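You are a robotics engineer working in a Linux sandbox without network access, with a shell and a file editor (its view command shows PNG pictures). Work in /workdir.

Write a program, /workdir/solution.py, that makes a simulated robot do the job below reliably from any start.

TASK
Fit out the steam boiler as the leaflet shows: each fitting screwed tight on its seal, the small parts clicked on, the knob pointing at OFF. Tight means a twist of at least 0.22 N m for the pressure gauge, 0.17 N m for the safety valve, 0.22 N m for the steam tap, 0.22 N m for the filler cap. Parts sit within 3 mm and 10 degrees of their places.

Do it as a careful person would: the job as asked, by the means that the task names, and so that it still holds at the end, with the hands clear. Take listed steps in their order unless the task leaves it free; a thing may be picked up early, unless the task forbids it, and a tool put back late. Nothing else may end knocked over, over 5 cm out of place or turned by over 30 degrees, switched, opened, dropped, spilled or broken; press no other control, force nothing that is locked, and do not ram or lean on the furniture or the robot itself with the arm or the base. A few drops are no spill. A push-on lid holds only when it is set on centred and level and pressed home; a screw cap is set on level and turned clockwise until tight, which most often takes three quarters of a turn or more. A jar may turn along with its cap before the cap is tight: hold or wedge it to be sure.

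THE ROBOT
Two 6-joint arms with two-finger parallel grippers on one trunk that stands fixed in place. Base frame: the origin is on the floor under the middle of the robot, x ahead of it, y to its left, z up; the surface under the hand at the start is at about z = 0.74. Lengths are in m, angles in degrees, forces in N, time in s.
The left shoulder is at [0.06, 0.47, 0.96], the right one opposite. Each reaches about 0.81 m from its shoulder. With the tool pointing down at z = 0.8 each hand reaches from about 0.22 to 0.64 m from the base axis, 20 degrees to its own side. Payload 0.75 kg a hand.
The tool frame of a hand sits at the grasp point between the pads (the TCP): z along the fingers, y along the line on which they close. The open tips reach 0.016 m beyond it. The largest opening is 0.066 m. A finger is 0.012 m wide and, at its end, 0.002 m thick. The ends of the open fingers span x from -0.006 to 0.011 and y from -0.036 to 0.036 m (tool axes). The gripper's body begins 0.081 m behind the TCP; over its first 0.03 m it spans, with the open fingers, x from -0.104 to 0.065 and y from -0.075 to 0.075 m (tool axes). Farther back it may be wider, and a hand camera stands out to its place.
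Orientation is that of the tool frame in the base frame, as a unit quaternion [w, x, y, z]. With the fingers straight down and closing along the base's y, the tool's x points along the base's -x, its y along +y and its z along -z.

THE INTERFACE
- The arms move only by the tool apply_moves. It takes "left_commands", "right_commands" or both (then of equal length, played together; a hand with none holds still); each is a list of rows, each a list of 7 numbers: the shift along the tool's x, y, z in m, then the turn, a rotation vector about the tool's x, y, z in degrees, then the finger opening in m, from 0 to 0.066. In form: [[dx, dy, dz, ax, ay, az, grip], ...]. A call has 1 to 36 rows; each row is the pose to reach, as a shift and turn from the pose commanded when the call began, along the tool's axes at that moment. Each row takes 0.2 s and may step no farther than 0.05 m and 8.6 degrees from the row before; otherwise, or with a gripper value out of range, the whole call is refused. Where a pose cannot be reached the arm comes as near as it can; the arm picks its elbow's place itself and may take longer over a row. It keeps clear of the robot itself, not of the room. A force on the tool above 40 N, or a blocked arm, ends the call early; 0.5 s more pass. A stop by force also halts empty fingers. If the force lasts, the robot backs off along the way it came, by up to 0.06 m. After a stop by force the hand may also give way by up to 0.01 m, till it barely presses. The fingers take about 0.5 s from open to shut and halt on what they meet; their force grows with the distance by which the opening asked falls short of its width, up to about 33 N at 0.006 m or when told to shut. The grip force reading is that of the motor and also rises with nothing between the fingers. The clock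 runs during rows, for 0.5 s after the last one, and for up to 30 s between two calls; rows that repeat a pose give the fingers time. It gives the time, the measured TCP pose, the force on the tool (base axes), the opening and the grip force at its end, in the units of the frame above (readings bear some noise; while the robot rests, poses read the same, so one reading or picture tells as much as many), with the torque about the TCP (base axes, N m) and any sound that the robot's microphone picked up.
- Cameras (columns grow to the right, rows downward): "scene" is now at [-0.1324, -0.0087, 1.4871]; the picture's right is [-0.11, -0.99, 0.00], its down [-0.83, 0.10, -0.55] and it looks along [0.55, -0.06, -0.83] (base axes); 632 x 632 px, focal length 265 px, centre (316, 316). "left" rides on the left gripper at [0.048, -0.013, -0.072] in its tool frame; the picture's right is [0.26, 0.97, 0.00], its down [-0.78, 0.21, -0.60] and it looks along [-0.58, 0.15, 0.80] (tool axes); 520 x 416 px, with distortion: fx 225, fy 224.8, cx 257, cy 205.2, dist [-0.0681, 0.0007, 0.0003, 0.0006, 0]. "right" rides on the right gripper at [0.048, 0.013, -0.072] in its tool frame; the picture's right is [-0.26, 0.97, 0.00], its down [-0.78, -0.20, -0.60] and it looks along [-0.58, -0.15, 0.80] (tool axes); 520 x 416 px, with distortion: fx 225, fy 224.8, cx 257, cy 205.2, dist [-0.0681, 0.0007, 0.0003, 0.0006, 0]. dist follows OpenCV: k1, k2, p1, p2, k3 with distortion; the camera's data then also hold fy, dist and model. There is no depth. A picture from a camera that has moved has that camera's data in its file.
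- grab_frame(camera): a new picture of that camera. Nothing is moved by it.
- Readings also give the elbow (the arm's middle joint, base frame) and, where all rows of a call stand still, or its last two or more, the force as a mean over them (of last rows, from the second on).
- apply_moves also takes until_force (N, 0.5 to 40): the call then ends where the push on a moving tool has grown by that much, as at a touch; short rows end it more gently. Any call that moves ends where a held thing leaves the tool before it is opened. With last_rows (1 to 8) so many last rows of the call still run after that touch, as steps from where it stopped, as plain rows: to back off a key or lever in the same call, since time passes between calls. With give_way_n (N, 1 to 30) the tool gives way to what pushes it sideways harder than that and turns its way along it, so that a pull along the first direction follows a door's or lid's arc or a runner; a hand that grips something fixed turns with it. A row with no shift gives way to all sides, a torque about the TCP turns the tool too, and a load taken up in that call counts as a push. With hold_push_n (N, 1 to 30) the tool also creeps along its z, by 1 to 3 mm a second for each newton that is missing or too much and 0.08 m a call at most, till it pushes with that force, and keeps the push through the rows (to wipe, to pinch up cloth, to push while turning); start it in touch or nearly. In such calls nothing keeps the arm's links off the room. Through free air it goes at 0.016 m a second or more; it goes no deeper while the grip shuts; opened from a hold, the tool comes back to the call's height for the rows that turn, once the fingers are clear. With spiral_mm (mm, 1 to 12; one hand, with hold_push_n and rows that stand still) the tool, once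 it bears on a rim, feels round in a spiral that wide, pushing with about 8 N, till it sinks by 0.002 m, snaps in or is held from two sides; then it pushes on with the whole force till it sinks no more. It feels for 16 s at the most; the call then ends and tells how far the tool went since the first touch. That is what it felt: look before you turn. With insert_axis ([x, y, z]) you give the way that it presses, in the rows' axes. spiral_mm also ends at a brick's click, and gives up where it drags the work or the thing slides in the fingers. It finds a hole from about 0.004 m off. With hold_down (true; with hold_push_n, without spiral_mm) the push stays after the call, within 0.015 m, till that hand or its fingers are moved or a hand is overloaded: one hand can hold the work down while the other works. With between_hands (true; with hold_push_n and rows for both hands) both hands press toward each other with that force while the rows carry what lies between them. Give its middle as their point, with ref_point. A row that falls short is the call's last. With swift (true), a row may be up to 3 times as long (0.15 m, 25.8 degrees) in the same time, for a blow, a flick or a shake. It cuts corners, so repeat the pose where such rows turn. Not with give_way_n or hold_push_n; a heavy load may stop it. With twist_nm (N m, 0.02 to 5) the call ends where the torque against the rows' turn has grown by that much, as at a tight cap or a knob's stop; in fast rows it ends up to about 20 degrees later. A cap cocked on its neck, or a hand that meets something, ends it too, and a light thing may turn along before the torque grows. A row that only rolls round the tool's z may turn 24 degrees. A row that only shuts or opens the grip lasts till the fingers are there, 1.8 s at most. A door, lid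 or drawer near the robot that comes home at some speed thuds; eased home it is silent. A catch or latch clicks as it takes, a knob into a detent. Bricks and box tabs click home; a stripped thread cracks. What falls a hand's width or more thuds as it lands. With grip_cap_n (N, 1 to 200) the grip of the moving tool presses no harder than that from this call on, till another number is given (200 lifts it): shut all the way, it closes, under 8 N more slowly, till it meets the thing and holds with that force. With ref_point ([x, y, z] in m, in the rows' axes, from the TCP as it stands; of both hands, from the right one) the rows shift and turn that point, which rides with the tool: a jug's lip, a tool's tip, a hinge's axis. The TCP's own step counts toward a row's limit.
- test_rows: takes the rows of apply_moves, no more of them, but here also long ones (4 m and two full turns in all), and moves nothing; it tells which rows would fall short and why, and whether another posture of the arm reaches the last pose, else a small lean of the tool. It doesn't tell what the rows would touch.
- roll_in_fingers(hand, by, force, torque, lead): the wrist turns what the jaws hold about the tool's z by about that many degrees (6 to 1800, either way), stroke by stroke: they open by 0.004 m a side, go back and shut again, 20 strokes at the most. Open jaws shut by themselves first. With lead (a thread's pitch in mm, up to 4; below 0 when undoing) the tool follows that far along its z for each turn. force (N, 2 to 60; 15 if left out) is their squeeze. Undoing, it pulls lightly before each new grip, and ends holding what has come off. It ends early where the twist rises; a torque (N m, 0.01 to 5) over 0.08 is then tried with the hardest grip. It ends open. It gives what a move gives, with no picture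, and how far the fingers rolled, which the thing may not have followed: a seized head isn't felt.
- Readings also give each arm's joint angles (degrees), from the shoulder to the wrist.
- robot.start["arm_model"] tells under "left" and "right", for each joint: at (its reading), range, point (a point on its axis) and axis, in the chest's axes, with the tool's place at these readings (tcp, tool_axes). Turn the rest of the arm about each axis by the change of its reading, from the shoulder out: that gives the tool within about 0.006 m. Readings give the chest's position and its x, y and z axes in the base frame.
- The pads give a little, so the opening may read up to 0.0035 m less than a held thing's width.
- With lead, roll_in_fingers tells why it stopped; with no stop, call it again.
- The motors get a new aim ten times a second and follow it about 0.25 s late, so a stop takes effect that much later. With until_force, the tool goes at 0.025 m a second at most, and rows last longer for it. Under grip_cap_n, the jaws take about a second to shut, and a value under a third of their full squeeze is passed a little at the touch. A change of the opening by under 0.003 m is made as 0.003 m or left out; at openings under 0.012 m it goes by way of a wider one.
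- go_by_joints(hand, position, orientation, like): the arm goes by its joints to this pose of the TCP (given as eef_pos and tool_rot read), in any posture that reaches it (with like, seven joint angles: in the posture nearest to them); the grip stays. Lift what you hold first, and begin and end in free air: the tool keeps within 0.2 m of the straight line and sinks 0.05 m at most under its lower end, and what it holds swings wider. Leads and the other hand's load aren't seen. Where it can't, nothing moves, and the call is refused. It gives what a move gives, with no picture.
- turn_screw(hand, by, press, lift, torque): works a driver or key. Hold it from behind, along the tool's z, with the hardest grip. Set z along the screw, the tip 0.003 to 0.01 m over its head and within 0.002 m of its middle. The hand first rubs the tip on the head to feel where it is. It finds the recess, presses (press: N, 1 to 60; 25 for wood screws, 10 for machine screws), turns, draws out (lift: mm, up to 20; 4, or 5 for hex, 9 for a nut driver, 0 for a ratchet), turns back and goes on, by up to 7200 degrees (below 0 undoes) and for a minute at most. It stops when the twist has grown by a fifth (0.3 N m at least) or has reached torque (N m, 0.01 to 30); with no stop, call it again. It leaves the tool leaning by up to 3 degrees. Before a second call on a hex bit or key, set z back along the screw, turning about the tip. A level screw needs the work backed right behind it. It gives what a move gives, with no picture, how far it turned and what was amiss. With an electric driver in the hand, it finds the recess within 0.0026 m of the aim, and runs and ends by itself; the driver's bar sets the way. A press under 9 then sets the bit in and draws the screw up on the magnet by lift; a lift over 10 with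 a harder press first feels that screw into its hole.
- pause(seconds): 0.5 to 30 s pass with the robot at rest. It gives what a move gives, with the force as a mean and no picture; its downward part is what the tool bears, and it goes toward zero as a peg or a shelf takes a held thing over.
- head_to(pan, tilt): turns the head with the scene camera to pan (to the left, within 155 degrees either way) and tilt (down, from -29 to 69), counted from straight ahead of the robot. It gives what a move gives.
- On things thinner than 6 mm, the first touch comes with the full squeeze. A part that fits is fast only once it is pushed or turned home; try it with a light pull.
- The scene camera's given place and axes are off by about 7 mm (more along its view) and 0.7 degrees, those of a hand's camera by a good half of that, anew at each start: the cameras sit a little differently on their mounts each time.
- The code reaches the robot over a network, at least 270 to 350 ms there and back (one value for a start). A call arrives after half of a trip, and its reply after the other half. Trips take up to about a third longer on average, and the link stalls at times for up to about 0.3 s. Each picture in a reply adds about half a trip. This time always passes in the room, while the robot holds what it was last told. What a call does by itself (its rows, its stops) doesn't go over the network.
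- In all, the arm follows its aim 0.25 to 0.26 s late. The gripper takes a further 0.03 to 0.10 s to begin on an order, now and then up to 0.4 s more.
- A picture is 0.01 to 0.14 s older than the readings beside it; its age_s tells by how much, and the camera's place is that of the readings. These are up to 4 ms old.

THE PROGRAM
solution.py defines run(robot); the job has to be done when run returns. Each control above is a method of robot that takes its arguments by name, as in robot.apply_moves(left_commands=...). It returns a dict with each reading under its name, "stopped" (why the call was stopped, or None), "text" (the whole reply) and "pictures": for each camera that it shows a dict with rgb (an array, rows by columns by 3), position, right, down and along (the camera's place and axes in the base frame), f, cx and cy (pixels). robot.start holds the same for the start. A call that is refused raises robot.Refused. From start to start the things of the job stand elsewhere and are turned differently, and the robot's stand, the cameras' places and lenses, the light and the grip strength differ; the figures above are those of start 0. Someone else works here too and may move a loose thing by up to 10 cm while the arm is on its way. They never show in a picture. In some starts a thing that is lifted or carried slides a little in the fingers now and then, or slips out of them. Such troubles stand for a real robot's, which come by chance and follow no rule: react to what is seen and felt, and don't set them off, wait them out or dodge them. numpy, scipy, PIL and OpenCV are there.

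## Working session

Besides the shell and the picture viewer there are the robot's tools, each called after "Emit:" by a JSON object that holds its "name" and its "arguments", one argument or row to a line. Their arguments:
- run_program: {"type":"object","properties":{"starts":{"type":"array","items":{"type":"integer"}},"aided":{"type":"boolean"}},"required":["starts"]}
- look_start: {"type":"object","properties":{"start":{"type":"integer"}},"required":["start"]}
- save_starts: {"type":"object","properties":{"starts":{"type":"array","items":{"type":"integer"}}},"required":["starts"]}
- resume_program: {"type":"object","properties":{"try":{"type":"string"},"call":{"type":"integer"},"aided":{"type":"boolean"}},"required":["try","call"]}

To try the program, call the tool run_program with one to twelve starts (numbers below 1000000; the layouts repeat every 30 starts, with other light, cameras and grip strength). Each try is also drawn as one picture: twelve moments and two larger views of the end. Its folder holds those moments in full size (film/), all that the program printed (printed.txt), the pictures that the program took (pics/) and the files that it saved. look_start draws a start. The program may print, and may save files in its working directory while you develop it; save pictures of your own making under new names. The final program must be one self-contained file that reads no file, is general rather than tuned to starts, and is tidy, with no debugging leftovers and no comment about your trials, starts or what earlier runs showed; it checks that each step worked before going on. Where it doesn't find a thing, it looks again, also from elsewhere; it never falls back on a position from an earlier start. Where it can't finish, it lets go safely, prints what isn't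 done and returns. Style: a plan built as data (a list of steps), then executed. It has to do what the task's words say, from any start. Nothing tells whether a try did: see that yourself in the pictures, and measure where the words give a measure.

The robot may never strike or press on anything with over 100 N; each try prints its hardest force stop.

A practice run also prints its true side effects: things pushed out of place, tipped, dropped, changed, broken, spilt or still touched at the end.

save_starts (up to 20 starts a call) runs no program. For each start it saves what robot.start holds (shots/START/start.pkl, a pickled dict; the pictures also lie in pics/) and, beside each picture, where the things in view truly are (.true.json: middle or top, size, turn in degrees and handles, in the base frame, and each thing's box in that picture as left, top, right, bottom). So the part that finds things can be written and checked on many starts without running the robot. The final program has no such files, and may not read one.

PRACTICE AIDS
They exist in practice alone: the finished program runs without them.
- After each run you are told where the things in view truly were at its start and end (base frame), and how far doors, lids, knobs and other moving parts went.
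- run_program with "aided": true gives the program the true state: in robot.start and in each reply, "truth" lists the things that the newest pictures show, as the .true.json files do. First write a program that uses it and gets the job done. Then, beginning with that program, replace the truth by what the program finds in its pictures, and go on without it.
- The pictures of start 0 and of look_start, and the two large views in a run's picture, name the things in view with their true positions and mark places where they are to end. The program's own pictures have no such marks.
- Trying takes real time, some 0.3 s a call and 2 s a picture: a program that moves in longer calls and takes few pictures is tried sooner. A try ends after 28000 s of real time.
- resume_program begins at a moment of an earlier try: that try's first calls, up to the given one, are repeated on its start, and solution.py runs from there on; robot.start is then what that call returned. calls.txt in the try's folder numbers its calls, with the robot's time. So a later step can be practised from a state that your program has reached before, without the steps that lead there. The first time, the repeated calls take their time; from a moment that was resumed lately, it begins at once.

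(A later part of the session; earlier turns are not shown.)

```bash
cd /workdir; cat src/e_vision.py src/f_things.py
```

```text
# ---------------------------------------------------------------------------- fitting shapes to pictures

TONES = np.array([(1 / 3, 1 / 3, 1 / 3), (1, -1, 0), (0.5, 0.5, -1)])


def material_maps(rgb):
    """For each material, how much each pixel looks like it, from 0 to 255."""
    r, g, b = cv2.split(cv2.GaussianBlur(rgb.astype(np.float32) / 255, (0, 0), 0.7))
    high, low = np.maximum(np.maximum(r, g), b), np.minimum(np.minimum(r, g), b)
    scale = high + 0.06
    red = ramp((r - g - np.maximum(g - b, 0)) / scale, 0.18, 0.36)
    yellow = (g - b) / (g + 0.03)
    gleam = ramp(g / scale, 0.82, 0.88) * ramp(yellow, 0.08, 0.18) * ramp(r, 0.8, 0.95)
    brass = np.maximum(ramp(yellow, 0.41, 0.55) * (r > 0.9 * g) * (r < 2.2 * g), gleam)
    colourless = ramp((high - low + 0.5 * (r - b)) / scale, 0.42, 0.24)
    brown = ramp((r - b) / scale, 0.15, 0.3) * (1 - red) * (1 - brass) * (r > g)
    level = np.quantile(r[brown > 0.9], 0.5) if (brown > 0.9).any() else 0.5
    level = np.clip(level, 0.38, 0.62)
    grey = colourless * ramp(high, 0.13, 0.24)
    dark = np.maximum(ramp(high, 0.27, 0.17), ramp(high / cv2.blur(scale, (15, 15)), 0.72, 0.52))
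    black = np.maximum(colourless * ramp(high, 0.75, 0.45), 0.8 * dark * (1 - brass) * (1 - red))
    maps = {RED: red, GREEN: ramp((g - np.maximum(r, b)) / scale, 0.05, 0.22), BLUE: ramp((b - r) / scale, 0.25, 0.45),
            BRASS: brass, STEEL: grey, GREY: grey, BLACK: black,
            WHITE: colourless * ramp(low, 0.5, 0.72), PALE: colourless * ramp(low / level, 0.7, 0.95),
            WOOD: brown * ramp(r / level, 1.25, 1.5), VAGUE: 0 * r, HOLE: 0 * r, NOTHING: brown * (1 - black)}
    return np.array([(maps[material] * 255).astype(np.uint8) for material in range(NOTHING + 1)])


class View:
    """One picture and the lens that took it."""

    def __init__(self, picture):
        self.rgb = np.ascontiguousarray(picture['rgb'], np.uint8)
        self.size = np.array(self.rgb.shape[1::-1])
        self.focal = np.array([picture['f'], picture.get('fy', picture['f'])])
        self.middle = np.array([picture['cx'], picture['cy']])
        self.distortion = picture.get('dist', np.zeros(5))
        self.maps = material_maps(self.rgb)

    def project(self, points):
        x, y = np.moveaxis(points[..., :2] / np.maximum(points[..., 2:], 1e-3), -1, 0)
        k1, k2, p1, p2 = self.distortion[:4]
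        square = np.minimum(x * x + y * y, 3.6)
        radial = 1 + square * (k1 + k2 * square)
        return np.stack([x * radial + 2 * p1 * x * y + p2 * (square + 2 * x * x),
                         y * radial + 2 * p2 * x * y + p1 * (square + 2 * y * y)], -1) * self.focal + self.middle

    def rays(self, pixels):
        rays = np.c_[(pixels - self.middle) / self.focal, np.ones(len(pixels))]
        for _ in range(8):
            rays[:, :2] += (pixels - self.project(rays)) / self.focal
        return unit(rays)

    def contains(self, pixels, border=4):
        return ((pixels > border) & (pixels < self.size - 1 - border)).all(-1)

    def cells(self, pixels, cell=1):
        """Row and column indices of the cells that hold these pixels."""
        index = ((np.clip(pixels, 0, self.size - 1) + 0.5) / cell).astype(int)
        return index[..., 1], index[..., 0]

    def likeness(self, materials, pixels):
        return self.maps[(materials, *self.cells(pixels))] / 255


class Backdrop:
    """What the known bodies hide in a view, and which colours they account for."""
    CELL = 4

    def __init__(self, view, bodies):
        columns, rows = -(-view.size // self.CELL)
        pixels = (np.mgrid[:rows, :columns][::-1].reshape(2, -1).T + 0.5) * self.CELL - 0.5
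        distance, material = (a.reshape(rows, columns) for a in cast(bodies, view.rays(pixels)))
        self.view, self.distance = view, distance
        colourless = (STEEL, GREY, BLACK, WHITE, PALE)
        self.fresh = np.array([cv2.erode((~np.isin(material, colourless if kind in colourless else kind))
                                         .astype(np.uint8), np.ones((3, 3))) for kind in range(NOTHING + 1)])

    def evidence(self, points, materials):
        """For points in the camera's frame: whether each would show, and whether its material shows there."""
        pixels = self.view.project(points)
        cells = self.view.cells(pixels, self.CELL)
        shows = self.view.contains(pixels) & (self.distance[cells] > norm(points, axis=-1) * 0.95 - 0.004)
        return shows * self.fresh[(materials, *cells)], self.view.likeness(materials, pixels)

    def overlap(self, shape, poses):
        """How well the shape, at each pose, covers pixels of its own colours: 1 at best, 0 where unseen."""
        points, normals, materials = shape.skin
        points = apply(poses, points)
        facing = np.maximum(-(normals @ np.swapaxes(poses[:, :3, :3], 1, 2) * unit(points)).sum(-1), 0)
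        shows, likeness = self.evidence(points, materials)
        return (facing * shows * (likeness - 0.35) / 0.65).sum(1) / (facing.sum(1) + 1e-9)


def search(score, covariance, seeds=None, rounds=8):
    """The parameters that score best near any of the seeds, bred from the best so far in ever smaller steps."""
    rng = np.random.default_rng(0)
    root = np.linalg.cholesky(covariance)
    seeds = np.zeros((1, len(root))) if seeds is None else seeds
    kept = np.c_[np.zeros(seeds.shape), seeds, score(seeds)]
    for i in range(rounds):
        young = np.resize(kept, (max(160, 3 * len(kept)), kept.shape[1]))
        z, seed = np.split(young[:, :-1], 2, axis=1)
        z += rng.normal(size=z.shape) * (rng.random(z.shape) < 0.6) * 1.2 * 0.7 ** i
        young[:, -1] = score(seed + z @ root.T) - 0.006 * (z ** 2).sum(1)
        kept = np.vstack([kept, young])
        kept = kept[np.argsort(-kept[:, -1])[:max(4, 32 >> i // 2)]]
    z, seed = np.split(kept[0, :-1], 2)
    return seed + root @ z, kept[0, -1]


class Outline:
    """The open outline of a shape in a view, and the picture's edges that lie nearest to it."""

    def __init__(self, view, shape, T, others, reach):
        eye = -T[:3, 3] @ T[:3, :3]
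        edges = [solid.outline(eye) for solid in shape.solids]
        inner = np.repeat([solid.material for solid in shape.solids], [len(edge[0]) for edge in edges])
        start, end, outward = (np.vstack(column) for column in zip(*edges))
        start, end, outward = apply(T, start), apply(T, end), outward @ T[:3, :3].T
        lengths = norm(np.cross(unit(start), unit(end)), axis=1) * view.focal[0]
        marks = np.arange(1.0, lengths.sum(), max(2.5, lengths.sum() / 700))
        i = np.searchsorted(np.cumsum(lengths), marks)
        points = end[i] + ((np.cumsum(lengths)[i] - marks) / lengths[i])[:, None] * (start - end)[i]
        framed = view.contains(view.project(points)) & (points[:, 2] > 0.55 * norm(points[:, :2], axis=1))
        points, i = points[framed], i[framed]
        side = unit(np.cross(points, (end - start)[i]))
        side *= np.sign((side * outward[i]).sum(1) + 1e-12)[:, None] / view.focal[0]
        rays = np.vstack([unit(unit(points) + k * side) for k in (-1.5, 0.3, 1.5)])
        distance, material = (a.reshape(3, -1) for a in cast([(shape, T)] + others, rays))
        depth = norm(points, axis=1)
        alone = (material[1] == material[2]) | (material[1] == VAGUE)
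        open_ = (material[0] == inner[i]) & (material[2] != inner[i]) & alone \
            & (distance[1] > depth - 0.0015) & (distance[2] > depth - 0.006)
        self.points, self.count = points[open_], open_.sum()
        if self.count:
            self.match(view, unit(end - start)[i][open_], side[open_], inner[i][open_], material[2][open_], reach)

    def match(self, view, tangent, side, inner, outer, reach):
        pixels = view.project(self.points)
        along = unit(view.project(self.points + 1e-4 * tangent) - pixels)
        across = along[:, ::-1] * [1, -1]
        across *= np.sign(((view.project(self.points + 0.02 * side) - pixels) * across).sum(1))[:, None]
        steps = np.arange(-reach - 2, reach + 2.01, 0.5)
        line = pixels[:, None] + steps[:, None] * across[:, None]
        tones = sum(cv2.remap(view.rgb, (line + k * along[:, None]).astype(np.float32), None, cv2.INTER_CUBIC,
                              borderMode=cv2.BORDER_REPLICATE) / 765 for k in (-0.8, 0, 0.8)) @ TONES.T
        slope = norm(tones[:, 2:] - tones[:, :-2], axis=2)
        before, here, after = slope[:, 2:-4], slope[:, 3:-3], slope[:, 4:-2]
        fall = [maps[:, :-8] - maps[:, 8:] for maps in (view.likeness(m[:, None], line) for m in (inner, outer))]
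        contrast = np.clip(np.maximum(fall[0], 0.5 * (fall[0] - fall[1])), 0, 1)
        merit = here / (here + 0.08) * (0.4 + 0.6 * contrast) * np.exp(-0.5 * (steps[4:-4] / (0.8 * reach)) ** 2)
        merit *= (here >= before) & (here > after)
        best = np.arange(self.count), merit.argmax(1)
        a, b, c = before[best], here[best], after[best]
        self.offset = steps[4:-4][best[1]] + 0.25 * np.clip((a - c) / (a - 2 * b + c - 1e-9), -2, 2)
        self.weight = (merit[best] > 0) * b ** 2 / (b ** 2 + 0.04 ** 2) * (0.4 + 0.6 * contrast[best])
        moves = [np.broadcast_to(axis, self.points.shape) for axis in np.eye(3)]
        moves += [np.radians(np.cross(axis, self.points)) for axis in np.eye(3)]
        self.rates = np.stack([((view.project(self.points + 1e-6 * move) - pixels) * across).sum(1) * 1e6
                               for move in moves], 1)

    @property
    def support(self):
        """How many points of the outline lie on an edge of the right colours."""
        return (self.weight * np.exp(-(self.offset / 1.2) ** 2)).sum() if self.count else 0.0


VIEW_DOUBT = np.diag([0.15 * MM] * 3 + [0.07] * 3) ** 2


def fit(targets, covariance, x=None, reaches=(6, 5, 4, 3, 2, 2)):
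    """Moves parameters till outlines lie on edges. A target is (view, shape, place, other bodies), where
    place(x) is the shape's pose in that view. Returns the parameters, their covariance and the outlines."""
    prior = np.linalg.inv(covariance)
    x = np.zeros(len(prior)) if x is None else x
    probe = np.sqrt(np.diag(covariance)) * 1e-3
    for reach in reaches:
        outlines, terms = [], []
        for view, shape, place, others in targets:
            poses = place(np.vstack([x, x + np.diag(probe)]))
            outlines.append(Outline(view, shape, poses[0], others, reach))
            if outlines[-1].count > 5:
                moves = poses[1:] @ inverse(poses[0])
                terms.append((outlines[-1], np.c_[moves[:, :3, 3], turn_of(moves[:, :3, :3])].T / probe))
        twists = [np.zeros(6) for _ in terms]
        for width in (0.8, 0.5, 0.35, 0.3):
            information, pull, sums = prior.copy(), -prior @ x, []
            for (outline, chain), twist in zip(terms, twists):
                weight = outline.weight / (1 + ((outline.rates @ twist - outline.offset) / (width * reach)) ** 2) ** 2
                H, g = outline.rates.T @ (weight[:, None] * outline.rates), outline.rates.T @ (weight * outline.offset)
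                soften = np.linalg.inv(np.eye(6) + H @ VIEW_DOUBT)
                sums.append((soften @ H, soften @ g))
                information += chain.T @ sums[-1][0] @ chain
                pull += chain.T @ sums[-1][1]
            step = np.linalg.solve(information, pull)
            twists = [chain @ step + VIEW_DOUBT @ (g - H @ chain @ step) for (_, chain), (H, g) in zip(terms, sums)]
        x = x + step
    return x, np.linalg.inv(information), outlines


def agreement(outlines):
    """The share of the outlines that the pictures bear out."""
    return sum(outline.support for outline in outlines) / (sum(outline.count for outline in outlines) + 10)


def vary(T, centre, x):
    """T turned about its own z by x[6], then nudged by x[:6] about a centre given in its own frame."""
    return nudge(T, x[..., :6], apply(T, centre)) @ rot('z', x[..., 6])


# ---------------------------------------------------------------------------- the things of the job
# Sizes are in mm. A part's frame lies at its lower end, z along its axis; the boiler's on its top face.

BOILER_HEIGHT = 0.100
STUDS = {'GAUGE': (100, 13.6, 4.8, 2.2), 'SAFETY': (0, 15.15, 6.45, 3.75), 'STEAM': (-100, 16.85, 8.2, 5.4)}
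SITES = {'WATER': (-36, 100), 'OUTLET': (-36, -105), 'red post': (-10, 30), 'green post': (-56, 30),
         'knob pin': (-39, -35), **{name: (56, stud[0]) for name, stud in STUDS.items()}}


def boiler_marks():
    solids = []
    for y, hexagon, radius, bore in STUDS.values():
        solids += [drum(BRASS, hexagon, 0, 4.6, at=(56, y), sides=6), drum(BRASS, radius, 4.6, 22.8, 0.65, at=(56, y)),
                   drum(HOLE, bore, 22.8, 22.85, at=(56, y), sides=14)]
    for site, colour, disc, radius in (('red post', RED, 11.9, 4.7), ('green post', GREEN, 13.4, 6.3)):
        solids += [drum(colour, disc, 0, 0.3, at=SITES[site]), drum(WHITE, radius, 0.3, 8.6, 0.65, at=SITES[site])]
    water, outlet = {'at': SITES['WATER'], 'sides': 32}, {'at': SITES['OUTLET']}
    return solids + [drum(BRASS, 25.9, 0, 4.6, **water), drum(BRASS, 19.25, 4.6, 30.8, 0.65, **water),
                     drum(BLACK, 14.15, 30.8, 30.85, **water), drum(STEEL, 2.85, 0, 11.8, 0.65, at=SITES['knob pin']),
                     drum(STEEL, 10.9, 0, 20, **outlet), drum(HOLE, 5.05, 20, 20.05, **outlet)]


BOILER_BOX = loft(GREY, ((-88, 98), (-145.6, 145.6), -86), ((-88, 98), (-145.6, 145.6), -3.4),
                  ((-84.6, 94.6), (-142.2, 142.2), 0))
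BOILER_CASE = Shape(BOILER_BOX)
BOILER_MARKS = Shape(*boiler_marks())
BOILER = Shape(BOILER_BOX, *BOILER_MARKS.solids)
BOILER_FOOT = Shape(block(BLACK, (-91, 101), (-149, 149), (-100, -74)), block(GREY, (-7, 17), (-172, 172), (-100, -94)))
BOILER_BULKS = [slab((-90, 100), (-148, 148), (-100, 0)), slab((-7, 17), (-172, 172), (-100, -93)),
                post(26, 0, 4.6, SITES['WATER']), post(19.3, 0, 31, SITES['WATER']), post(11, 0, 20, SITES['OUTLET']),
                post(4.7, 0, 8.6, SITES['red post']), post(6.3, 0, 8.6, SITES['green post']),
                post(2.9, 0, 12, SITES['knob pin'])]
for y_, hexagon_, radius_, _ in STUDS.values():
    BOILER_BULKS += [post(hexagon_, 0, 4.6, (56, y_)), post(radius_, 0, 23, (56, y_))]

LEAFLET = Shape(block(WHITE, (0, 3), (-210, 210), (0, 306)).moved(rot('y', 30)))
LEAFLET_BULK = slab((-4, 40), (-220, 220), (0, 315)).moved(rot('y', 30))
TABLE_TOP = slab((-212, 400), (-650, 650), (-200, 100))
OFF_TABLE = Shape(block(GREY, (-3000, -212), (-3000, 3000), (-110, -100)),
                  *(block(GREY, (-212, 3000), (650 * s, 3000 * s), (-110, -100)) for s in (1, -1)))
ROOM_BULKS = [slab((-300, 190), (-900, 900), (700, 850))] + [post(100, 740, 1020, (60, y)) for y in (-470, 470)]

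FINGER = [Shape(loft(BLACK, ((-26.4, 23.35), (7.13 * s, 32.9 * s), -55), ((-0.65, 9.17), (0, 1.93 * s), 16)))
          for s in (1, -1)]
KNUCKLE = [Shape(drum(BLACK, 13, 7.5 * s, 31 * s, sides=16, frame=shift(0.0166, 0, -0.0511) @ rot('x', -90)),
                 block(BLACK, (-25, 28), (7.5 * s, 32 * s), (-85, -55))) for s in (1, -1)]


AZIMUTHS = np.arange(0, 360, 15)
LEANS = np.arange(-142.5, 143, 7.5)
HALF_TIP = 4.9


class Hold:
    """A way to put the fingertips on a thing: how low on its axis they come (how high, from its lower end), how
    wide it is between them, how far past the axis they reach, the step between the azimuths at which they fit,
    and how far beside the axis they meet. With no depth, their lowest corners stand on the thing. A loose hold
    shuts only to that width."""

    def __init__(self, low, width, depth=5.5, step=15, aside=0, leans=(0, 135), loose=False, high=99):
        self.low, self.width, self.aside, self.loose = low * MM, width * MM, aside * MM, loose
        self.middle = np.array([0, 0, max(low + 4, 2)]) * MM
        sine, cosine = np.sin(np.radians(LEANS)), np.cos(np.radians(LEANS))
        dip = depth * np.abs(cosine) + HALF_TIP * np.abs(sine) * (depth > 0)
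        self.points = TIP + np.c_[HALF_TIP * np.sign(LEANS) * (depth == 0), 0 * sine, 0 * sine - depth] * MM
        heights = np.where(np.abs(LEANS) > 90, np.minimum(low + dip, high - dip), low + dip)
        self.tools = shift(z=heights[:, None] * MM) @ rot('z', AZIMUTHS) @ shift(y=aside * MM) \
            @ (rot('y', 180 - LEANS) @ shift(*-self.points.T))[:, None]
        self.fits = (np.abs(LEANS) == np.clip(np.abs(LEANS), *leans))[:, None] & (AZIMUTHS % step == 0)
        self.any_spin = step == 15

    def opening(self, play):
        return min(WIDE, self.width + 2 * play)


class Thing:
    """Something on the table: how it looks, the room it takes, and how a hand may take it."""

    def __init__(self, name, colour, solids, bulks, tilts=(0,), period=0, holds=(), squeeze=30):
        self.name, self.colour, self.shape, self.bulks, self.holds = name, colour, Shape(*solids), bulks, holds
        self.tilts = tilts            # of its axis, in the poses in which it can rest; the usual one first
        self.period = period          # its look repeats after this turn about its axis; 0 if it is round
        self.squeeze = squeeze        # N, with which it is carried
        self.whole = self.shape       # what it looks like with all that it carries at the start
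        self.middle = UP * self.shape.skin[0][self.shape.skin[2] == colour, 2].mean()
        self.height = self.shape.corners[:, 2].max()
        self.haunts = []              # poses in which it is looked for first
        self.T, self.fitted, self.jammed, self.clicked = None, False, False, False
        self.misses, self.turned, self.tried = 0, 0, []
        if name not in PEG_SEATS:
            for hold in holds:
                gaps = clearance(shift(z=2) @ hold.tools, hand_balls(hold.opening(0.002)),
                                 [bulk.moved(shift(z=2)) for bulk in bulks])
                hold.fits &= gaps.reshape(hold.fits.shape) > 0

    @property
    def centre(self):
        return apply(self.T, self.middle)

    def resting(self, tilt, x, y, floor):
        """Its pose when it rests at that tilt with its middle over x, y."""
        T = max(rot('y', tilt) @ rot('z', np.arange(0, 360, 30)) @ pose(-self.middle), key=self.lowest)
        return shift(x, y, floor - self.lowest(T)) @ T

    def surface(self, T):
        """Points on its outside at pose T, as balls of no size."""
        points = np.vstack([bulk.moved(T).surface() for bulk in self.bulks])
        return np.c_[points, np.zeros(len(points))]

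    def lowest(self, T):
        return apply(T, self.shape.corners)[:, 2].min()


def seal(name, colour, inner, outer, cradle=None):
    """A small ring is pinched lightly. A big one is cradled off its peg, and else taken by its wall."""
    chord = np.sqrt(inner ** 2 - HALF_TIP ** 2)
    holds = [Hold(0.2, 2 * outer - 2.2, leans=(0, 55), loose=True)] if cradle is None else \
        [Hold(-10.5, cradle, 12, leans=(0, 30), loose=True),
         Hold(0.6, outer - chord, aside=(outer + chord) / 2, leans=(0, 55))]
    return Thing(name, colour, ring(colour, inner, outer, 4), [post(outer, 0, 4)], holds=holds, squeeze=20)


def lens(name, colour, radius):
    return Thing(name, colour, [drum(colour, radius, 0, 17, 0.8)], [post(radius, 0, 17)], (0, 90, 180),
                 holds=[Hold(6, 2 * radius, high=15)])


SEAL_PEGS = {'black seal': ((-35, -35), 18.2), 'green seal': ((35, -35), 7.7), 'blue seal': ((35, 40), 4.0),
             'red seal': ((-35, 40), 5.7)}
PEG_SEATS = {name: shift(x * MM, y * MM, 0.022) for name, ((x, y), _) in SEAL_PEGS.items()}
FITTING_PEGS = [((40, 38), 18), ((-39, 39), 7.5), ((-39, -45), 4.5), ((40, -45), 6)]
RAKES = ('safety valve', 'steam tap')  # their last hold is the one for raking
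SPOUT = shift(z=0.03) @ rot('y', 90)


def make_things():
    """Everything that lies about, in the order in which it is best looked for."""
    board = block(WOOD, (-80, 80), (-80, 80), (0, 10))
    pegs = [solid for at, radius in SEAL_PEGS.values()
            for solid in (drum(WOOD, radius + 3.7, 10, 22, at=at), drum(WOOD, radius, 22, 27.6, at=at))]
    lobes = [drum(RED, 6.4, 0, 16, at=rot('z', a)[:2, 0] * 13.6, sides=14) for a in range(0, 360, 60)]
    things = [
        Thing('seal board', WOOD, [board] + pegs, [slab((-80, 80), (-80, 80), (0, 10))]
              + [bulk for at, radius in SEAL_PEGS.values()
                 for bulk in (post(radius + 3.7, 10, 22, at), post(radius, 22, 27.6, at))], period=360),
        Thing('fitting board', WOOD, [board] + [drum(VAGUE, radius, 10, 20, at=at) for at, radius in FITTING_PEGS],
              [slab((-80, 80), (-80, 80), (0, 10))] + [post(radius, 10, 20, at) for at, radius in FITTING_PEGS],
              period=360),
        Thing('stopper stand', WOOD, [drum(WOOD, 22, 0, 20), drum(HOLE, 5, 20, 20.05)], [post(22, 0, 20)]),
        seal('black seal', BLACK, 19.8, 25.8, 49.3), seal('green seal', GREEN, 9.05, 15.05, 27.3),
        seal('red seal', RED, 7.25, 13.35), seal('blue seal', BLUE, 5.55, 11.75),
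        Thing('filler cap', BLACK, [drum(BLACK, 24.6, 0, 46, 0.8, sides=32)], [post(25, 0, 46)], (0, 90, 180),
              holds=[Hold(30, 49.6, 7, high=34)]),
        Thing('pressure gauge', PALE,
              [drum(BRASS, 11.5, 0, 22, sides=6, phase=30), drum(BRASS, 8.5, 22, 27.5),
               drum(VAGUE, 24.75, 27.5, 45, 1.6, sides=32), drum(PALE, 22.4, 45, 45.05, sides=32)],
              [post(11.5, 0, 27.5), post(24.8, 27.5, 45)], (0, 63, 90, 180), 60, [Hold(31, 49.5, high=43)]),
        Thing('strainer', STEEL,
              [drum(STEEL, 12.5, 0, 22), drum(STEEL, 18, 22, 24, sides=32), block(STEEL, (-7, 7), (-2.5, 2.5), (24, 38))],
              [post(12.5, 0, 22), post(18, 22, 24), slab((-7, 7), (-2.5, 2.5), (24, 38))], (0, 80), 180,
              [Hold(27.5, 5, 4.5, 180), Hold(6, 25)]),
        Thing('red handwheel', RED, [drum(RED, 20, 0, 16, sides=6)] + lobes, [post(19, 0, 16)], (0, 90, 180), 60,
              [Hold(4, 38, high=14)]),
        Thing('safety valve', BRASS,
              [drum(BRASS, 13, 0, 18, sides=6, phase=30), drum(BRASS, 10.45, 18, 30.1),
               lathe(BRASS, [(12.5, 30.1), (12.5, 53.8), (6.3, 57)]), drum(RED, 3, 57, 62, sides=14),
               drum(RED, 6.55, 62, 66), drum(HOLE, 6.8, -0.05, 0)],
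              [post(12.7, 0, 54), post(6.6, 54, 66)], (89, 0), 60,
              [Hold(40, 25), Hold(31, 25), Hold(1, 24.5, leans=(135, 150), high=11)]),
        Thing('steam tap', BRASS,
              [drum(BRASS, 14.75, 0, 18, sides=6, phase=30), drum(BRASS, 12.15, 18, 45.9, 0.65),
               drum(STEEL, 2.8, 45.9, 57.5, 0.7, sides=14), drum(HOLE, 8.4, -0.05, 0),
               lathe(BRASS, [(5.1, 10), (5.2, 20), (4, 25.8)], sides=14, frame=SPOUT)],
              [post(14.5, 0, 18), post(12.2, 18, 46), post(3, 46, 58), post(5.5, 0, 26).moved(SPOUT)], (95, 0), 360,
              [Hold(37.5, 24.3), Hold(1, 27.5, leans=(135, 150), high=11)]),
        Thing('heat knob', BLACK,
              [drum(BLACK, 16.4, 0, 20, 0.9), block(WHITE, (0.8, 15.1), (-2.15, 2.15), (20, 20.1))],
              [post(16.4, 0, 20)], (0, 90, 180), 360, [Hold(7, 32.8, high=17)]),
        Thing('blue stopper', BLUE, [lathe(STEEL, [(3.2, 0), (4.2, 1), (4.2, 16.2)]), drum(BLUE, 10, 16.2, 36, 0.7)],
              [post(4.2, 0, 16), post(10, 16, 36)], (91, 180), holds=[Hold(23, 20, high=33)]),
        lens('green lens', GREEN, 10), lens('red lens', RED, 8.5)]
    things = {thing.name: thing for thing in things}
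    things['seal board'].whole = Shape(board, *pegs, *(solid.moved(seat) for name, seat in PEG_SEATS.items()
                                                       for solid in things[name].shape.solids))
    return things
```

```bash
cd /workdir; cat src/g_world.py
```

```text
# ---------------------------------------------------------------------------- what is known of the scene

# The unknowns of the calibration, with their usual sizes: for each arm its joint offsets, its camera's
# mount and its footing; then the height and tilt of the robot's stand, and the boiler's shift and turn.
ARM_DOUBT = [1.0, 0.6, 0.6, 3.0, 2.0, 3.5] + [3.5 * MM] * 3 + [0.35] * 3 + [1.5 * MM] * 3 + [0.15] * 2
DOUBT = np.diag(ARM_DOUBT * 2 + [2 * MM, 0.3, 0.3, 0.012, 0.012, 1.2]) ** 2
OWN = {'left': slice(0, 17), 'right': slice(17, 34)}
CELL = 0.004
FAINT, LIKELY, SURE = 0.26, 0.38, 0.72
GRID = np.stack(np.meshgrid(np.arange(0.235, 0.83, CELL), np.arange(-0.66, 0.66, CELL), indexing='ij'), -1)


def from_above(side, point, tilt=0.0, azimuth=0.0, roll=0.0):
    """A tool pose pointing down at a point, leaning outward from the shoulder or by an azimuth from that."""
    outward = heading(np.asarray(point) - SHOULDER[side])
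    return shift(*np.moveaxis(point, -1, 0)) @ rot('z', outward + azimuth) @ rot('y', 180 - tilt) @ rot('z', roll)


def on_peg(thing, T):
    return thing.name in PEG_SEATS and abs(T[2, 3] - TABLE - PEG_SEATS[thing.name][2, 3]) < 0.006


class World:
    """The arms' true joint angles, the boiler's place and the things' places, all worked out from pictures."""

    def __init__(self, robot):
        self.robot = robot
        self.arms = {}
        self.arms.update({side: Arm(robot, side, self.arms) for side in SIDES})
        self.things = make_things()
        self.rng = np.random.default_rng(0)
        self.errors, self.doubt = np.zeros(len(DOUBT)), DOUBT
        self.first_views, self.last_views = {}, {}
        self.boiler_guess = self.leaflet = None

    # The calibration

    def mount(self, side, errors):
        return nudge(nominal_mount(side), errors[..., OWN[side]][..., 6:12])

    def stand(self, side, errors):
        zero = 0 * errors[..., :1]
        footing = nudge(np.eye(4), np.concatenate([errors[..., OWN[side]][..., 12:], zero], -1), SHOULDER[side])
        whole = np.concatenate([zero, zero, errors[..., 34:37], zero], -1)
        return nudge(np.eye(4), whole, np.array([0.45, 0, TABLE])) @ footing

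    def camera(self, view, errors=None):
        errors = self.errors if errors is None else errors
        tool = forward(view.side, view.read + errors[..., OWN[view.side]][..., :6])
        return self.stand(view.side, errors) @ tool @ self.mount(view.side, errors)

    def boiler_at(self, errors):
        return shift(errors[..., 37], errors[..., 38]) @ self.boiler_guess @ rot('z', errors[..., 39])

    @property
    def boiler(self):
        return self.boiler_at(self.errors)

    def adopt(self, errors, doubt):
        self.errors, self.doubt = errors, doubt
        for side, arm in self.arms.items():
            arm.offset, arm.mount, arm.stand = errors[OWN[side]][:6], self.mount(side, errors), self.stand(side, errors)

    def calibrate(self, targets, search_with=(), least=0.25):
        """Updates the calibration from (view, shape, place, others), if the pictures bear the fit out."""
        targets = [(view, shape, lambda x, place=place: place(self.errors + x), others)
                   for view, shape, place, others in targets]
        start, reaches = None, (3, 2, 2)
        if search_with:
            backdrops = [Backdrop(view, others) for view, _, _, others in targets]
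            seeds = self.rng.multivariate_normal(0 * self.errors, 0.6 * self.doubt, 500)
            start, _ = search(lambda x: np.mean([backdrop.overlap(shape, target[2](x)) for backdrop, target, shapes
                                                 in zip(backdrops, targets, search_with) for shape in shapes], 0),
                              0.3 * self.doubt, seeds, rounds=10)
            reaches = (9, 7, 5, 4, 3, 2, 2)
        x, doubt, outlines = fit(targets, self.doubt, start, reaches)
        trusted = bool(agreement(outlines) > least and sum(outline.support for outline in outlines) > 40)
        if trusted:
            self.adopt(self.errors + x, doubt)
        return trusted

    def finger_targets(self, view):
        return [(view, finger, lambda errors, s=s: inverse(self.mount(view.side, errors)) @ shift(y=s * view.width / 2),
                 self.hand_bodies(view)[2:]) for finger, s in zip(FINGER, (1, -1))]

    def boiler_target(self, view):
        others = [body for body in self.bodies(view) if body[0] is not BOILER]
        return view, BOILER, lambda errors: inverse(self.camera(view, errors)) @ self.boiler_at(errors), others

    def calibrate_mount(self, view):
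        """Fits the camera's mount to the open fingers in its picture."""
        self.first_views[view.side] = view
        self.calibrate(self.finger_targets(view), [[finger] for finger in FINGER])

    def calibrate_on_boiler(self, view, searching=False):
        view.shows_boiler = self.calibrate([self.boiler_target(view)], [[BOILER, BOILER_MARKS]] * searching)
        return view.shows_boiler

    def calibrate_afresh(self, views):
        """Solves for the whole calibration from all these views at once."""
        targets = [self.boiler_target(view) for view in views if view.shows_boiler]
        targets += [target for view in views for target in self.finger_targets(view)]
        errors, doubt, _ = fit(targets, DOUBT, self.errors, (4, 3, 2, 2))
        self.adopt(errors, doubt)

    def find_fixtures(self, picture):
        """A first place for the boiler, and the leaflet's, from a picture of the head camera."""
        view = View(picture)
        back = inverse(pose(picture['position'], np.array([picture['right'], picture['down'], picture['along']]).T))
        backdrop = Backdrop(view, [])

        def place(x, height):
            return shift(x[..., 0], x[..., 1], height + x[..., 2]) @ rot('z', x[..., 3])

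        def locate(shapes, xs, ys, height, turn_doubt):
            seeds = np.array([(x, y, 0, 0) for x in xs for y in ys])
            doubt = np.diag([0.008, 0.008, 0.005, turn_doubt]) ** 2
            x, score = search(lambda x: np.mean([backdrop.overlap(shape, back @ place(x, height))
                                                 for shape in shapes], 0), doubt, seeds)
            x += fit([(view, shapes[0], lambda dx: back @ place(x + dx, height), [])], doubt)[0]
            return place(x * [1, 1, 0, 1], height), score

        across = np.arange(-0.2, 0.21, 0.012)
        boiler, score = locate([BOILER, BOILER_MARKS], np.arange(0.36, 0.61, 0.012), across, TABLE + BOILER_HEIGHT, 1)
        self.boiler_guess = pose(boiler[:3, 3])
        self.leaflet = locate([LEAFLET], np.arange(0.64, 0.79, 0.02), across[::2], TABLE, 4)[0]
        return score > 0.25

    # What stands where

    def placed(self, without=()):
        held = [arm.held for arm in self.arms.values()]
        return [thing for thing in self.things.values()
                if thing.T is not None and thing not in without and thing not in held]

    def bulks(self, without=()):
        bulks = ROOM_BULKS + [LEAFLET_BULK.moved(self.leaflet)] + [bulk.moved(self.boiler) for bulk in BOILER_BULKS]
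        return bulks + [bulk.moved(thing.T) for thing in self.placed(without) for bulk in thing.bulks]

    def hand_bodies(self, view, without=()):
        back = inverse(self.arms[view.side].mount)
        load = [] if view.held is None or view.held in without else [(view.held.shape, back @ view.in_hand)]
        return [(shape, back @ shift(y=s * view.width / 2)) for pair in (FINGER, KNUCKLE)
                for shape, s in zip(pair, (1, -1))] + load

    def bodies(self, view, without=()):
        """All known bodies in the frame of a view's camera."""
        back = inverse(self.camera(view))
        standing = [(shape, self.boiler) for shape in (BOILER, BOILER_FOOT, OFF_TABLE)] + [(LEAFLET, self.leaflet)]
        standing += [(thing.shape, thing.T) for thing in self.placed(without)]
        return self.hand_bodies(view, without) + [(shape, back @ T) for shape, T in standing]

    def floor(self, xy):
        """The height of what a thing would rest on at these places."""
        supports = [bulk.moved(self.boiler) for bulk in BOILER_BULKS]
        supports += [bulk.moved(thing.T) for thing in self.placed() if thing.colour == WOOD for bulk in thing.bulks]
        height = np.full(xy.shape[:-1], TABLE)
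        for bulk in supports:
            inside = bulk.distance(np.concatenate([xy, np.full(height.shape + (1,), bulk.T[2, 3])], -1)) < 0
            height = np.maximum(height, inside * (bulk.T[2, 3] + bulk.half[2]))
        return height

    # Looking

    def view_of(self, arm, picture):
        view = View(picture)
        view.side, view.read, view.width = arm.side, arm.read, arm.width
        view.held, view.in_hand, view.window = arm.held, arm.in_hand, None
        self.last_views[arm.side] = view
        return view

    def look(self, arm):
        return self.view_of(arm, self.robot.grab_frame(camera=arm.side)['pictures'][arm.side])

    def sharpness(self, view, camera, points, distance):
        """From 0 to 1, how well a view from that pose would show each point, past the open or loaded fingers."""
        view = self.first_views[view.side] if view.held is None else view
        if view.window is None:
            clear = np.isinf(Backdrop(view, self.hand_bodies(view)).distance)
            view.window = cv2.erode(clear.astype(np.uint8), np.ones((7, 7) if view.held is None else (3, 3))) > 0
        local = apply(inverse(camera), points)
        pixels, far = view.project(local), norm(local, axis=1)
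        shows = view.contains(pixels, 20) & (local[:, 2] > 0.6 * far) & view.window[view.cells(pixels, 4)]
        rays = unit(points - camera[:3, 3])
        for solid, T in ((BOILER_BOX, self.boiler), (LEAFLET.solids[0], self.leaflet)):
            shows &= solid.hit(apply(inverse(T), camera[:3, 3]), rays @ T[:3, :3]) > far
        return shows * np.minimum(1, (distance / far) ** 2) * ramp(-rays[:, 2], 0.2, 0.65)

    def coverage(self, views, points, distance):
        return sum(self.sharpness(view, self.camera(view), points, distance) for view in views)

    def balls(self, arm):
        balls = hand_balls(max(arm.grip, arm.width))
        return balls if arm.held is None else np.vstack([balls, arm.held.surface(arm.in_hand) + [0, 0, 0, 0.002]])

    def vantage(self, arm, points, worth, distance, bulks, unlike=()):
        """How much of what is worth seeing a hand's camera can show, and from which joint angles;
        postures like those of the given views count less."""
        count, uniform = 2000, self.rng.uniform
        back = uniform(0.7, 1.25, count) * distance - 0.075
        tools = from_above(arm.side, points[self.rng.choice(len(points), count, p=worth / worth.sum())],
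                           uniform(0, 55, count), uniform(-130, 130, count), uniform(-180, 180, count)) \
            @ shift(uniform(-0.05, 0.4, count) * back - 0.01, 0, -back)
        q = arm.joints_for(tools)
        usable = np.flatnonzero((slack(q) > 2) & (tools[:, 1, 3] * SIGN[arm.side] > -0.15))[:250]
        if len(usable):
            usable = usable[clearance(tools[usable], self.balls(arm), bulks) > 0.022][:110]
        like = (self.first_views if arm.held is None else self.last_views)[arm.side]
        gains = np.array([worth @ self.sharpness(like, tools[i] @ arm.mount, points, distance) for i in usable])
        gains /= 1 + np.abs(q[usable] - arm.q).max(1) / 700
        for view in unlike:
            gains *= ramp(norm((q[usable] - view.read) * [2, 1.5, 1.5, 1, 1, 0.7], axis=1), 10, 130)
        return (gains.max(), q[usable[gains.argmax()]]) if len(gains) else (0.0, None)

    # Finding things

    def refine(self, thing, T, views, doubt, shape=None, reaches=(6, 5, 4, 3, 2, 2)):
        """The pose near T at which the thing's outline lies on the pictures' edges, and how well it does."""
        shape, centre = shape or thing.shape, thing.middle
        scenes = [(view, inverse(self.camera(view)), self.bodies(view, [thing])) for view in views]
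        x, _, outlines = fit([(view, shape, lambda x, back=back: back @ vary(T, centre, x), others)
                              for view, back, others in scenes], np.diag(doubt) ** 2, reaches=reaches)
        return vary(T, centre, x), outlines

    def best_spin(self, thing, T, views, shape):
        """T turned about its axis to where a spout, a mark or a corner shows."""
        spins = T @ rot('z', np.arange(0, thing.period or 1, 90 if thing.colour == WOOD else 15))
        lowest = np.array([thing.lowest(spin) for spin in spins])
        spins = spins[lowest > lowest.max() - 0.003]
        scenes = [(view, inverse(self.camera(view)), self.bodies(view, [thing])) for view in views]
        return T if len(spins) == 1 else max(spins, key=lambda spin: sum(
            Outline(view, shape, back @ spin, others, 3).support for view, back, others in scenes))

    def uneven(self, thing, T):
        under = apply(T, thing.middle)[:2] + thing.shape.radius * np.vstack([(0, 0), rot('z', AZIMUTHS)[:, :2, 0]])
        return thing.colour != WOOD and not on_peg(thing, T) and np.ptp(self.floor(under)) > 0.003

    def rest_doubt(self, thing, T, spread, swing):
        """How far a resting thing may be from T, in the order of vary(); on level ground its tilt is known."""
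        uneven, lying = self.uneven(thing, T), abs(T[2, 2]) < 0.8
        tipping = 4 if uneven else 2 if lying else 0.3
        return np.array([spread, spread, (4 if uneven else 2) * MM, tipping, tipping, swing if lying else 0.1, 10])

    def grounded(self, thing, T, rest):
        """T on the peg that it is close to, or else at the height of a resting pose if the ground is even."""
        board = self.things['seal board']
        if thing.name in PEG_SEATS and board.T is not None and norm(gap(board.T @ PEG_SEATS[thing.name], T)[:3]) < 0.012:
            return board.T @ PEG_SEATS[thing.name]
        return T if self.uneven(thing, T) else above(T, apply(rest, thing.middle)[2] - apply(T, thing.middle)[2])

    def sightings(self, thing, backdrops):
        """The places where most views show a patch of the thing's colour."""
        height = thing.resting(thing.tilts[0], 0, 0, 0)
        height = apply(height, thing.shape.skin[0][thing.shape.skin[2] == thing.colour])[:, 2].mean()
        points = np.dstack([GRID, self.floor(GRID) + height])
        seen = weight = 0
        for backdrop in backdrops:
            local = apply(inverse(self.camera(backdrop.view)), points)
            shows, likeness = backdrop.evidence(local, thing.colour)
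            shows = shows / (norm(local, axis=-1) ** 2 + 0.05) * 0.1
            seen, weight = seen + shows * likeness, weight + shows
        size = 0.4 * thing.shape.radius / CELL
        near, wide = (cv2.GaussianBlur(seen / (weight + 0.15), (0, 0), size * k) for k in (1, 2.5))
        response = near - 0.7 * wide
        peaks = (response == cv2.dilate(response, np.ones((2 * int(2 * size) + 3,) * 2))) & (response > 0.06)
        return GRID[peaks][np.argsort(-response[peaks])[:4]]

    def try_at(self, thing, T, backdrops):
        """The merit of the best pose for the thing resting about as at T, and that pose."""
        shape, tilt = thing.whole, angle_between(T[:3, 2], UP)
        probes = apply(T, shape.centre) + 0.6 * shape.radius * np.vstack([np.eye(3), -np.eye(3)[:2]])
        shown = [self.coverage([backdrop.view], probes, 0.1).mean() for backdrop in backdrops]
        backdrops = [backdrops[i] for i in np.argsort(shown)[::-1][:3] if shown[i] > 0.15 * max(shown)]
        if not backdrops:
            return 0.0, None
        views, lying = [backdrop.view for backdrop in backdrops], 20 < tilt < 160
        backs = [inverse(self.camera(view)) for view in views]

        def overlap(poses):
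            return np.mean([backdrop.overlap(shape, back @ poses) for backdrop, back in zip(backdrops, backs)], 0)

        yaws, spins = range(0, 360 if lying else 1, 20), range(0, thing.period or 1, 90 if lying else 15)
        seeds = np.array([(0, 0, 0, 0, 0, yaw, spin) for yaw in yaws for spin in spins], float)
        doubt = self.rest_doubt(thing, T, 0.002 + 0.12 * shape.radius, 12)
        x, score = search(lambda x: overlap(vary(T, thing.middle, x)), np.diag(doubt) ** 2, seeds)
        best = (0.0, None)
        for flip in (0, 180)[:1 + lying]:
            if score > 0.1 and best[0] < SURE:
                found, _ = self.refine(thing, vary(T, thing.middle, x + flip * np.eye(7)[5]), views, doubt, shape, (6, 4))
                found = self.best_spin(thing, found, views, shape)
                found, outlines = self.refine(thing, found, views, doubt, shape, (4, 3, 2))
                merit = agreement(outlines) + 0.3 * overlap(found[None])[0] - 0.05 * (abs(tilt - thing.tilts[0]) > 20)
                best = max(best, (merit, self.grounded(thing, found, T)), key=lambda claim: claim[0])
        return best

    def claim(self, thing, backdrops):
        """The merit of the thing's likeliest pose in these views, and that pose."""
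        places, board = self.sightings(thing, backdrops), self.things['seal board']
        starts = thing.haunts + [thing.resting(tilt, *xy, self.floor(xy)) for tilt in thing.tilts for xy in places]
        if thing.name in PEG_SEATS and board.T is not None:
            starts.insert(0, board.T @ PEG_SEATS[thing.name])
        best = (0.0, None)
        for T in starts:
            if best[0] < SURE:
                best = max(best, self.try_at(thing, T, backdrops), key=lambda found: found[0])
        return best

    def identify(self, views):
        """Places the things that are not yet placed: the wooden ones in turn, then whichever shows best."""
        missing = [thing for thing in self.things.values() if thing.T is None]
        for group in [[t] for t in missing if t.colour == WOOD] + [[t for t in missing if t.colour != WOOD]]:
            claims = {}
            while group:
                if len(claims) < len(group):
                    backdrops = [Backdrop(view, self.bodies(view)) for view in views]
                    claims.update({thing: self.claim(thing, backdrops) for thing in group if thing not in claims})
                winner = max(group, key=lambda thing: claims[thing][0])
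                if claims[winner][0] < LIKELY:
                    break
                winner.T = claims.pop(winner)[1]
                group.remove(winner)
                claims = {thing: (merit, T) for thing, (merit, T) in claims.items() if T is None or norm(
                    apply(T, thing.middle) - winner.centre) > 0.7 * (thing.shape.radius + winner.shape.radius)}

    def review(self, views):
        """Places anew whatever these views show not to be where it was, and what is missing."""
        gone = {}
        for thing in self.placed():
            if not thing.fitted and self.coverage(views, thing.centre[None], 0.2)[0] > 0.9:
                backdrops = [Backdrop(view, self.bodies(view, [thing])) for view in views]
                if self.try_at(thing, thing.T, backdrops)[0] < LIKELY:
                    gone[thing], thing.T = thing.T, None
        self.identify(views)
        for thing, T in gone.items():
            thing.T = T if thing.T is None else thing.T
```

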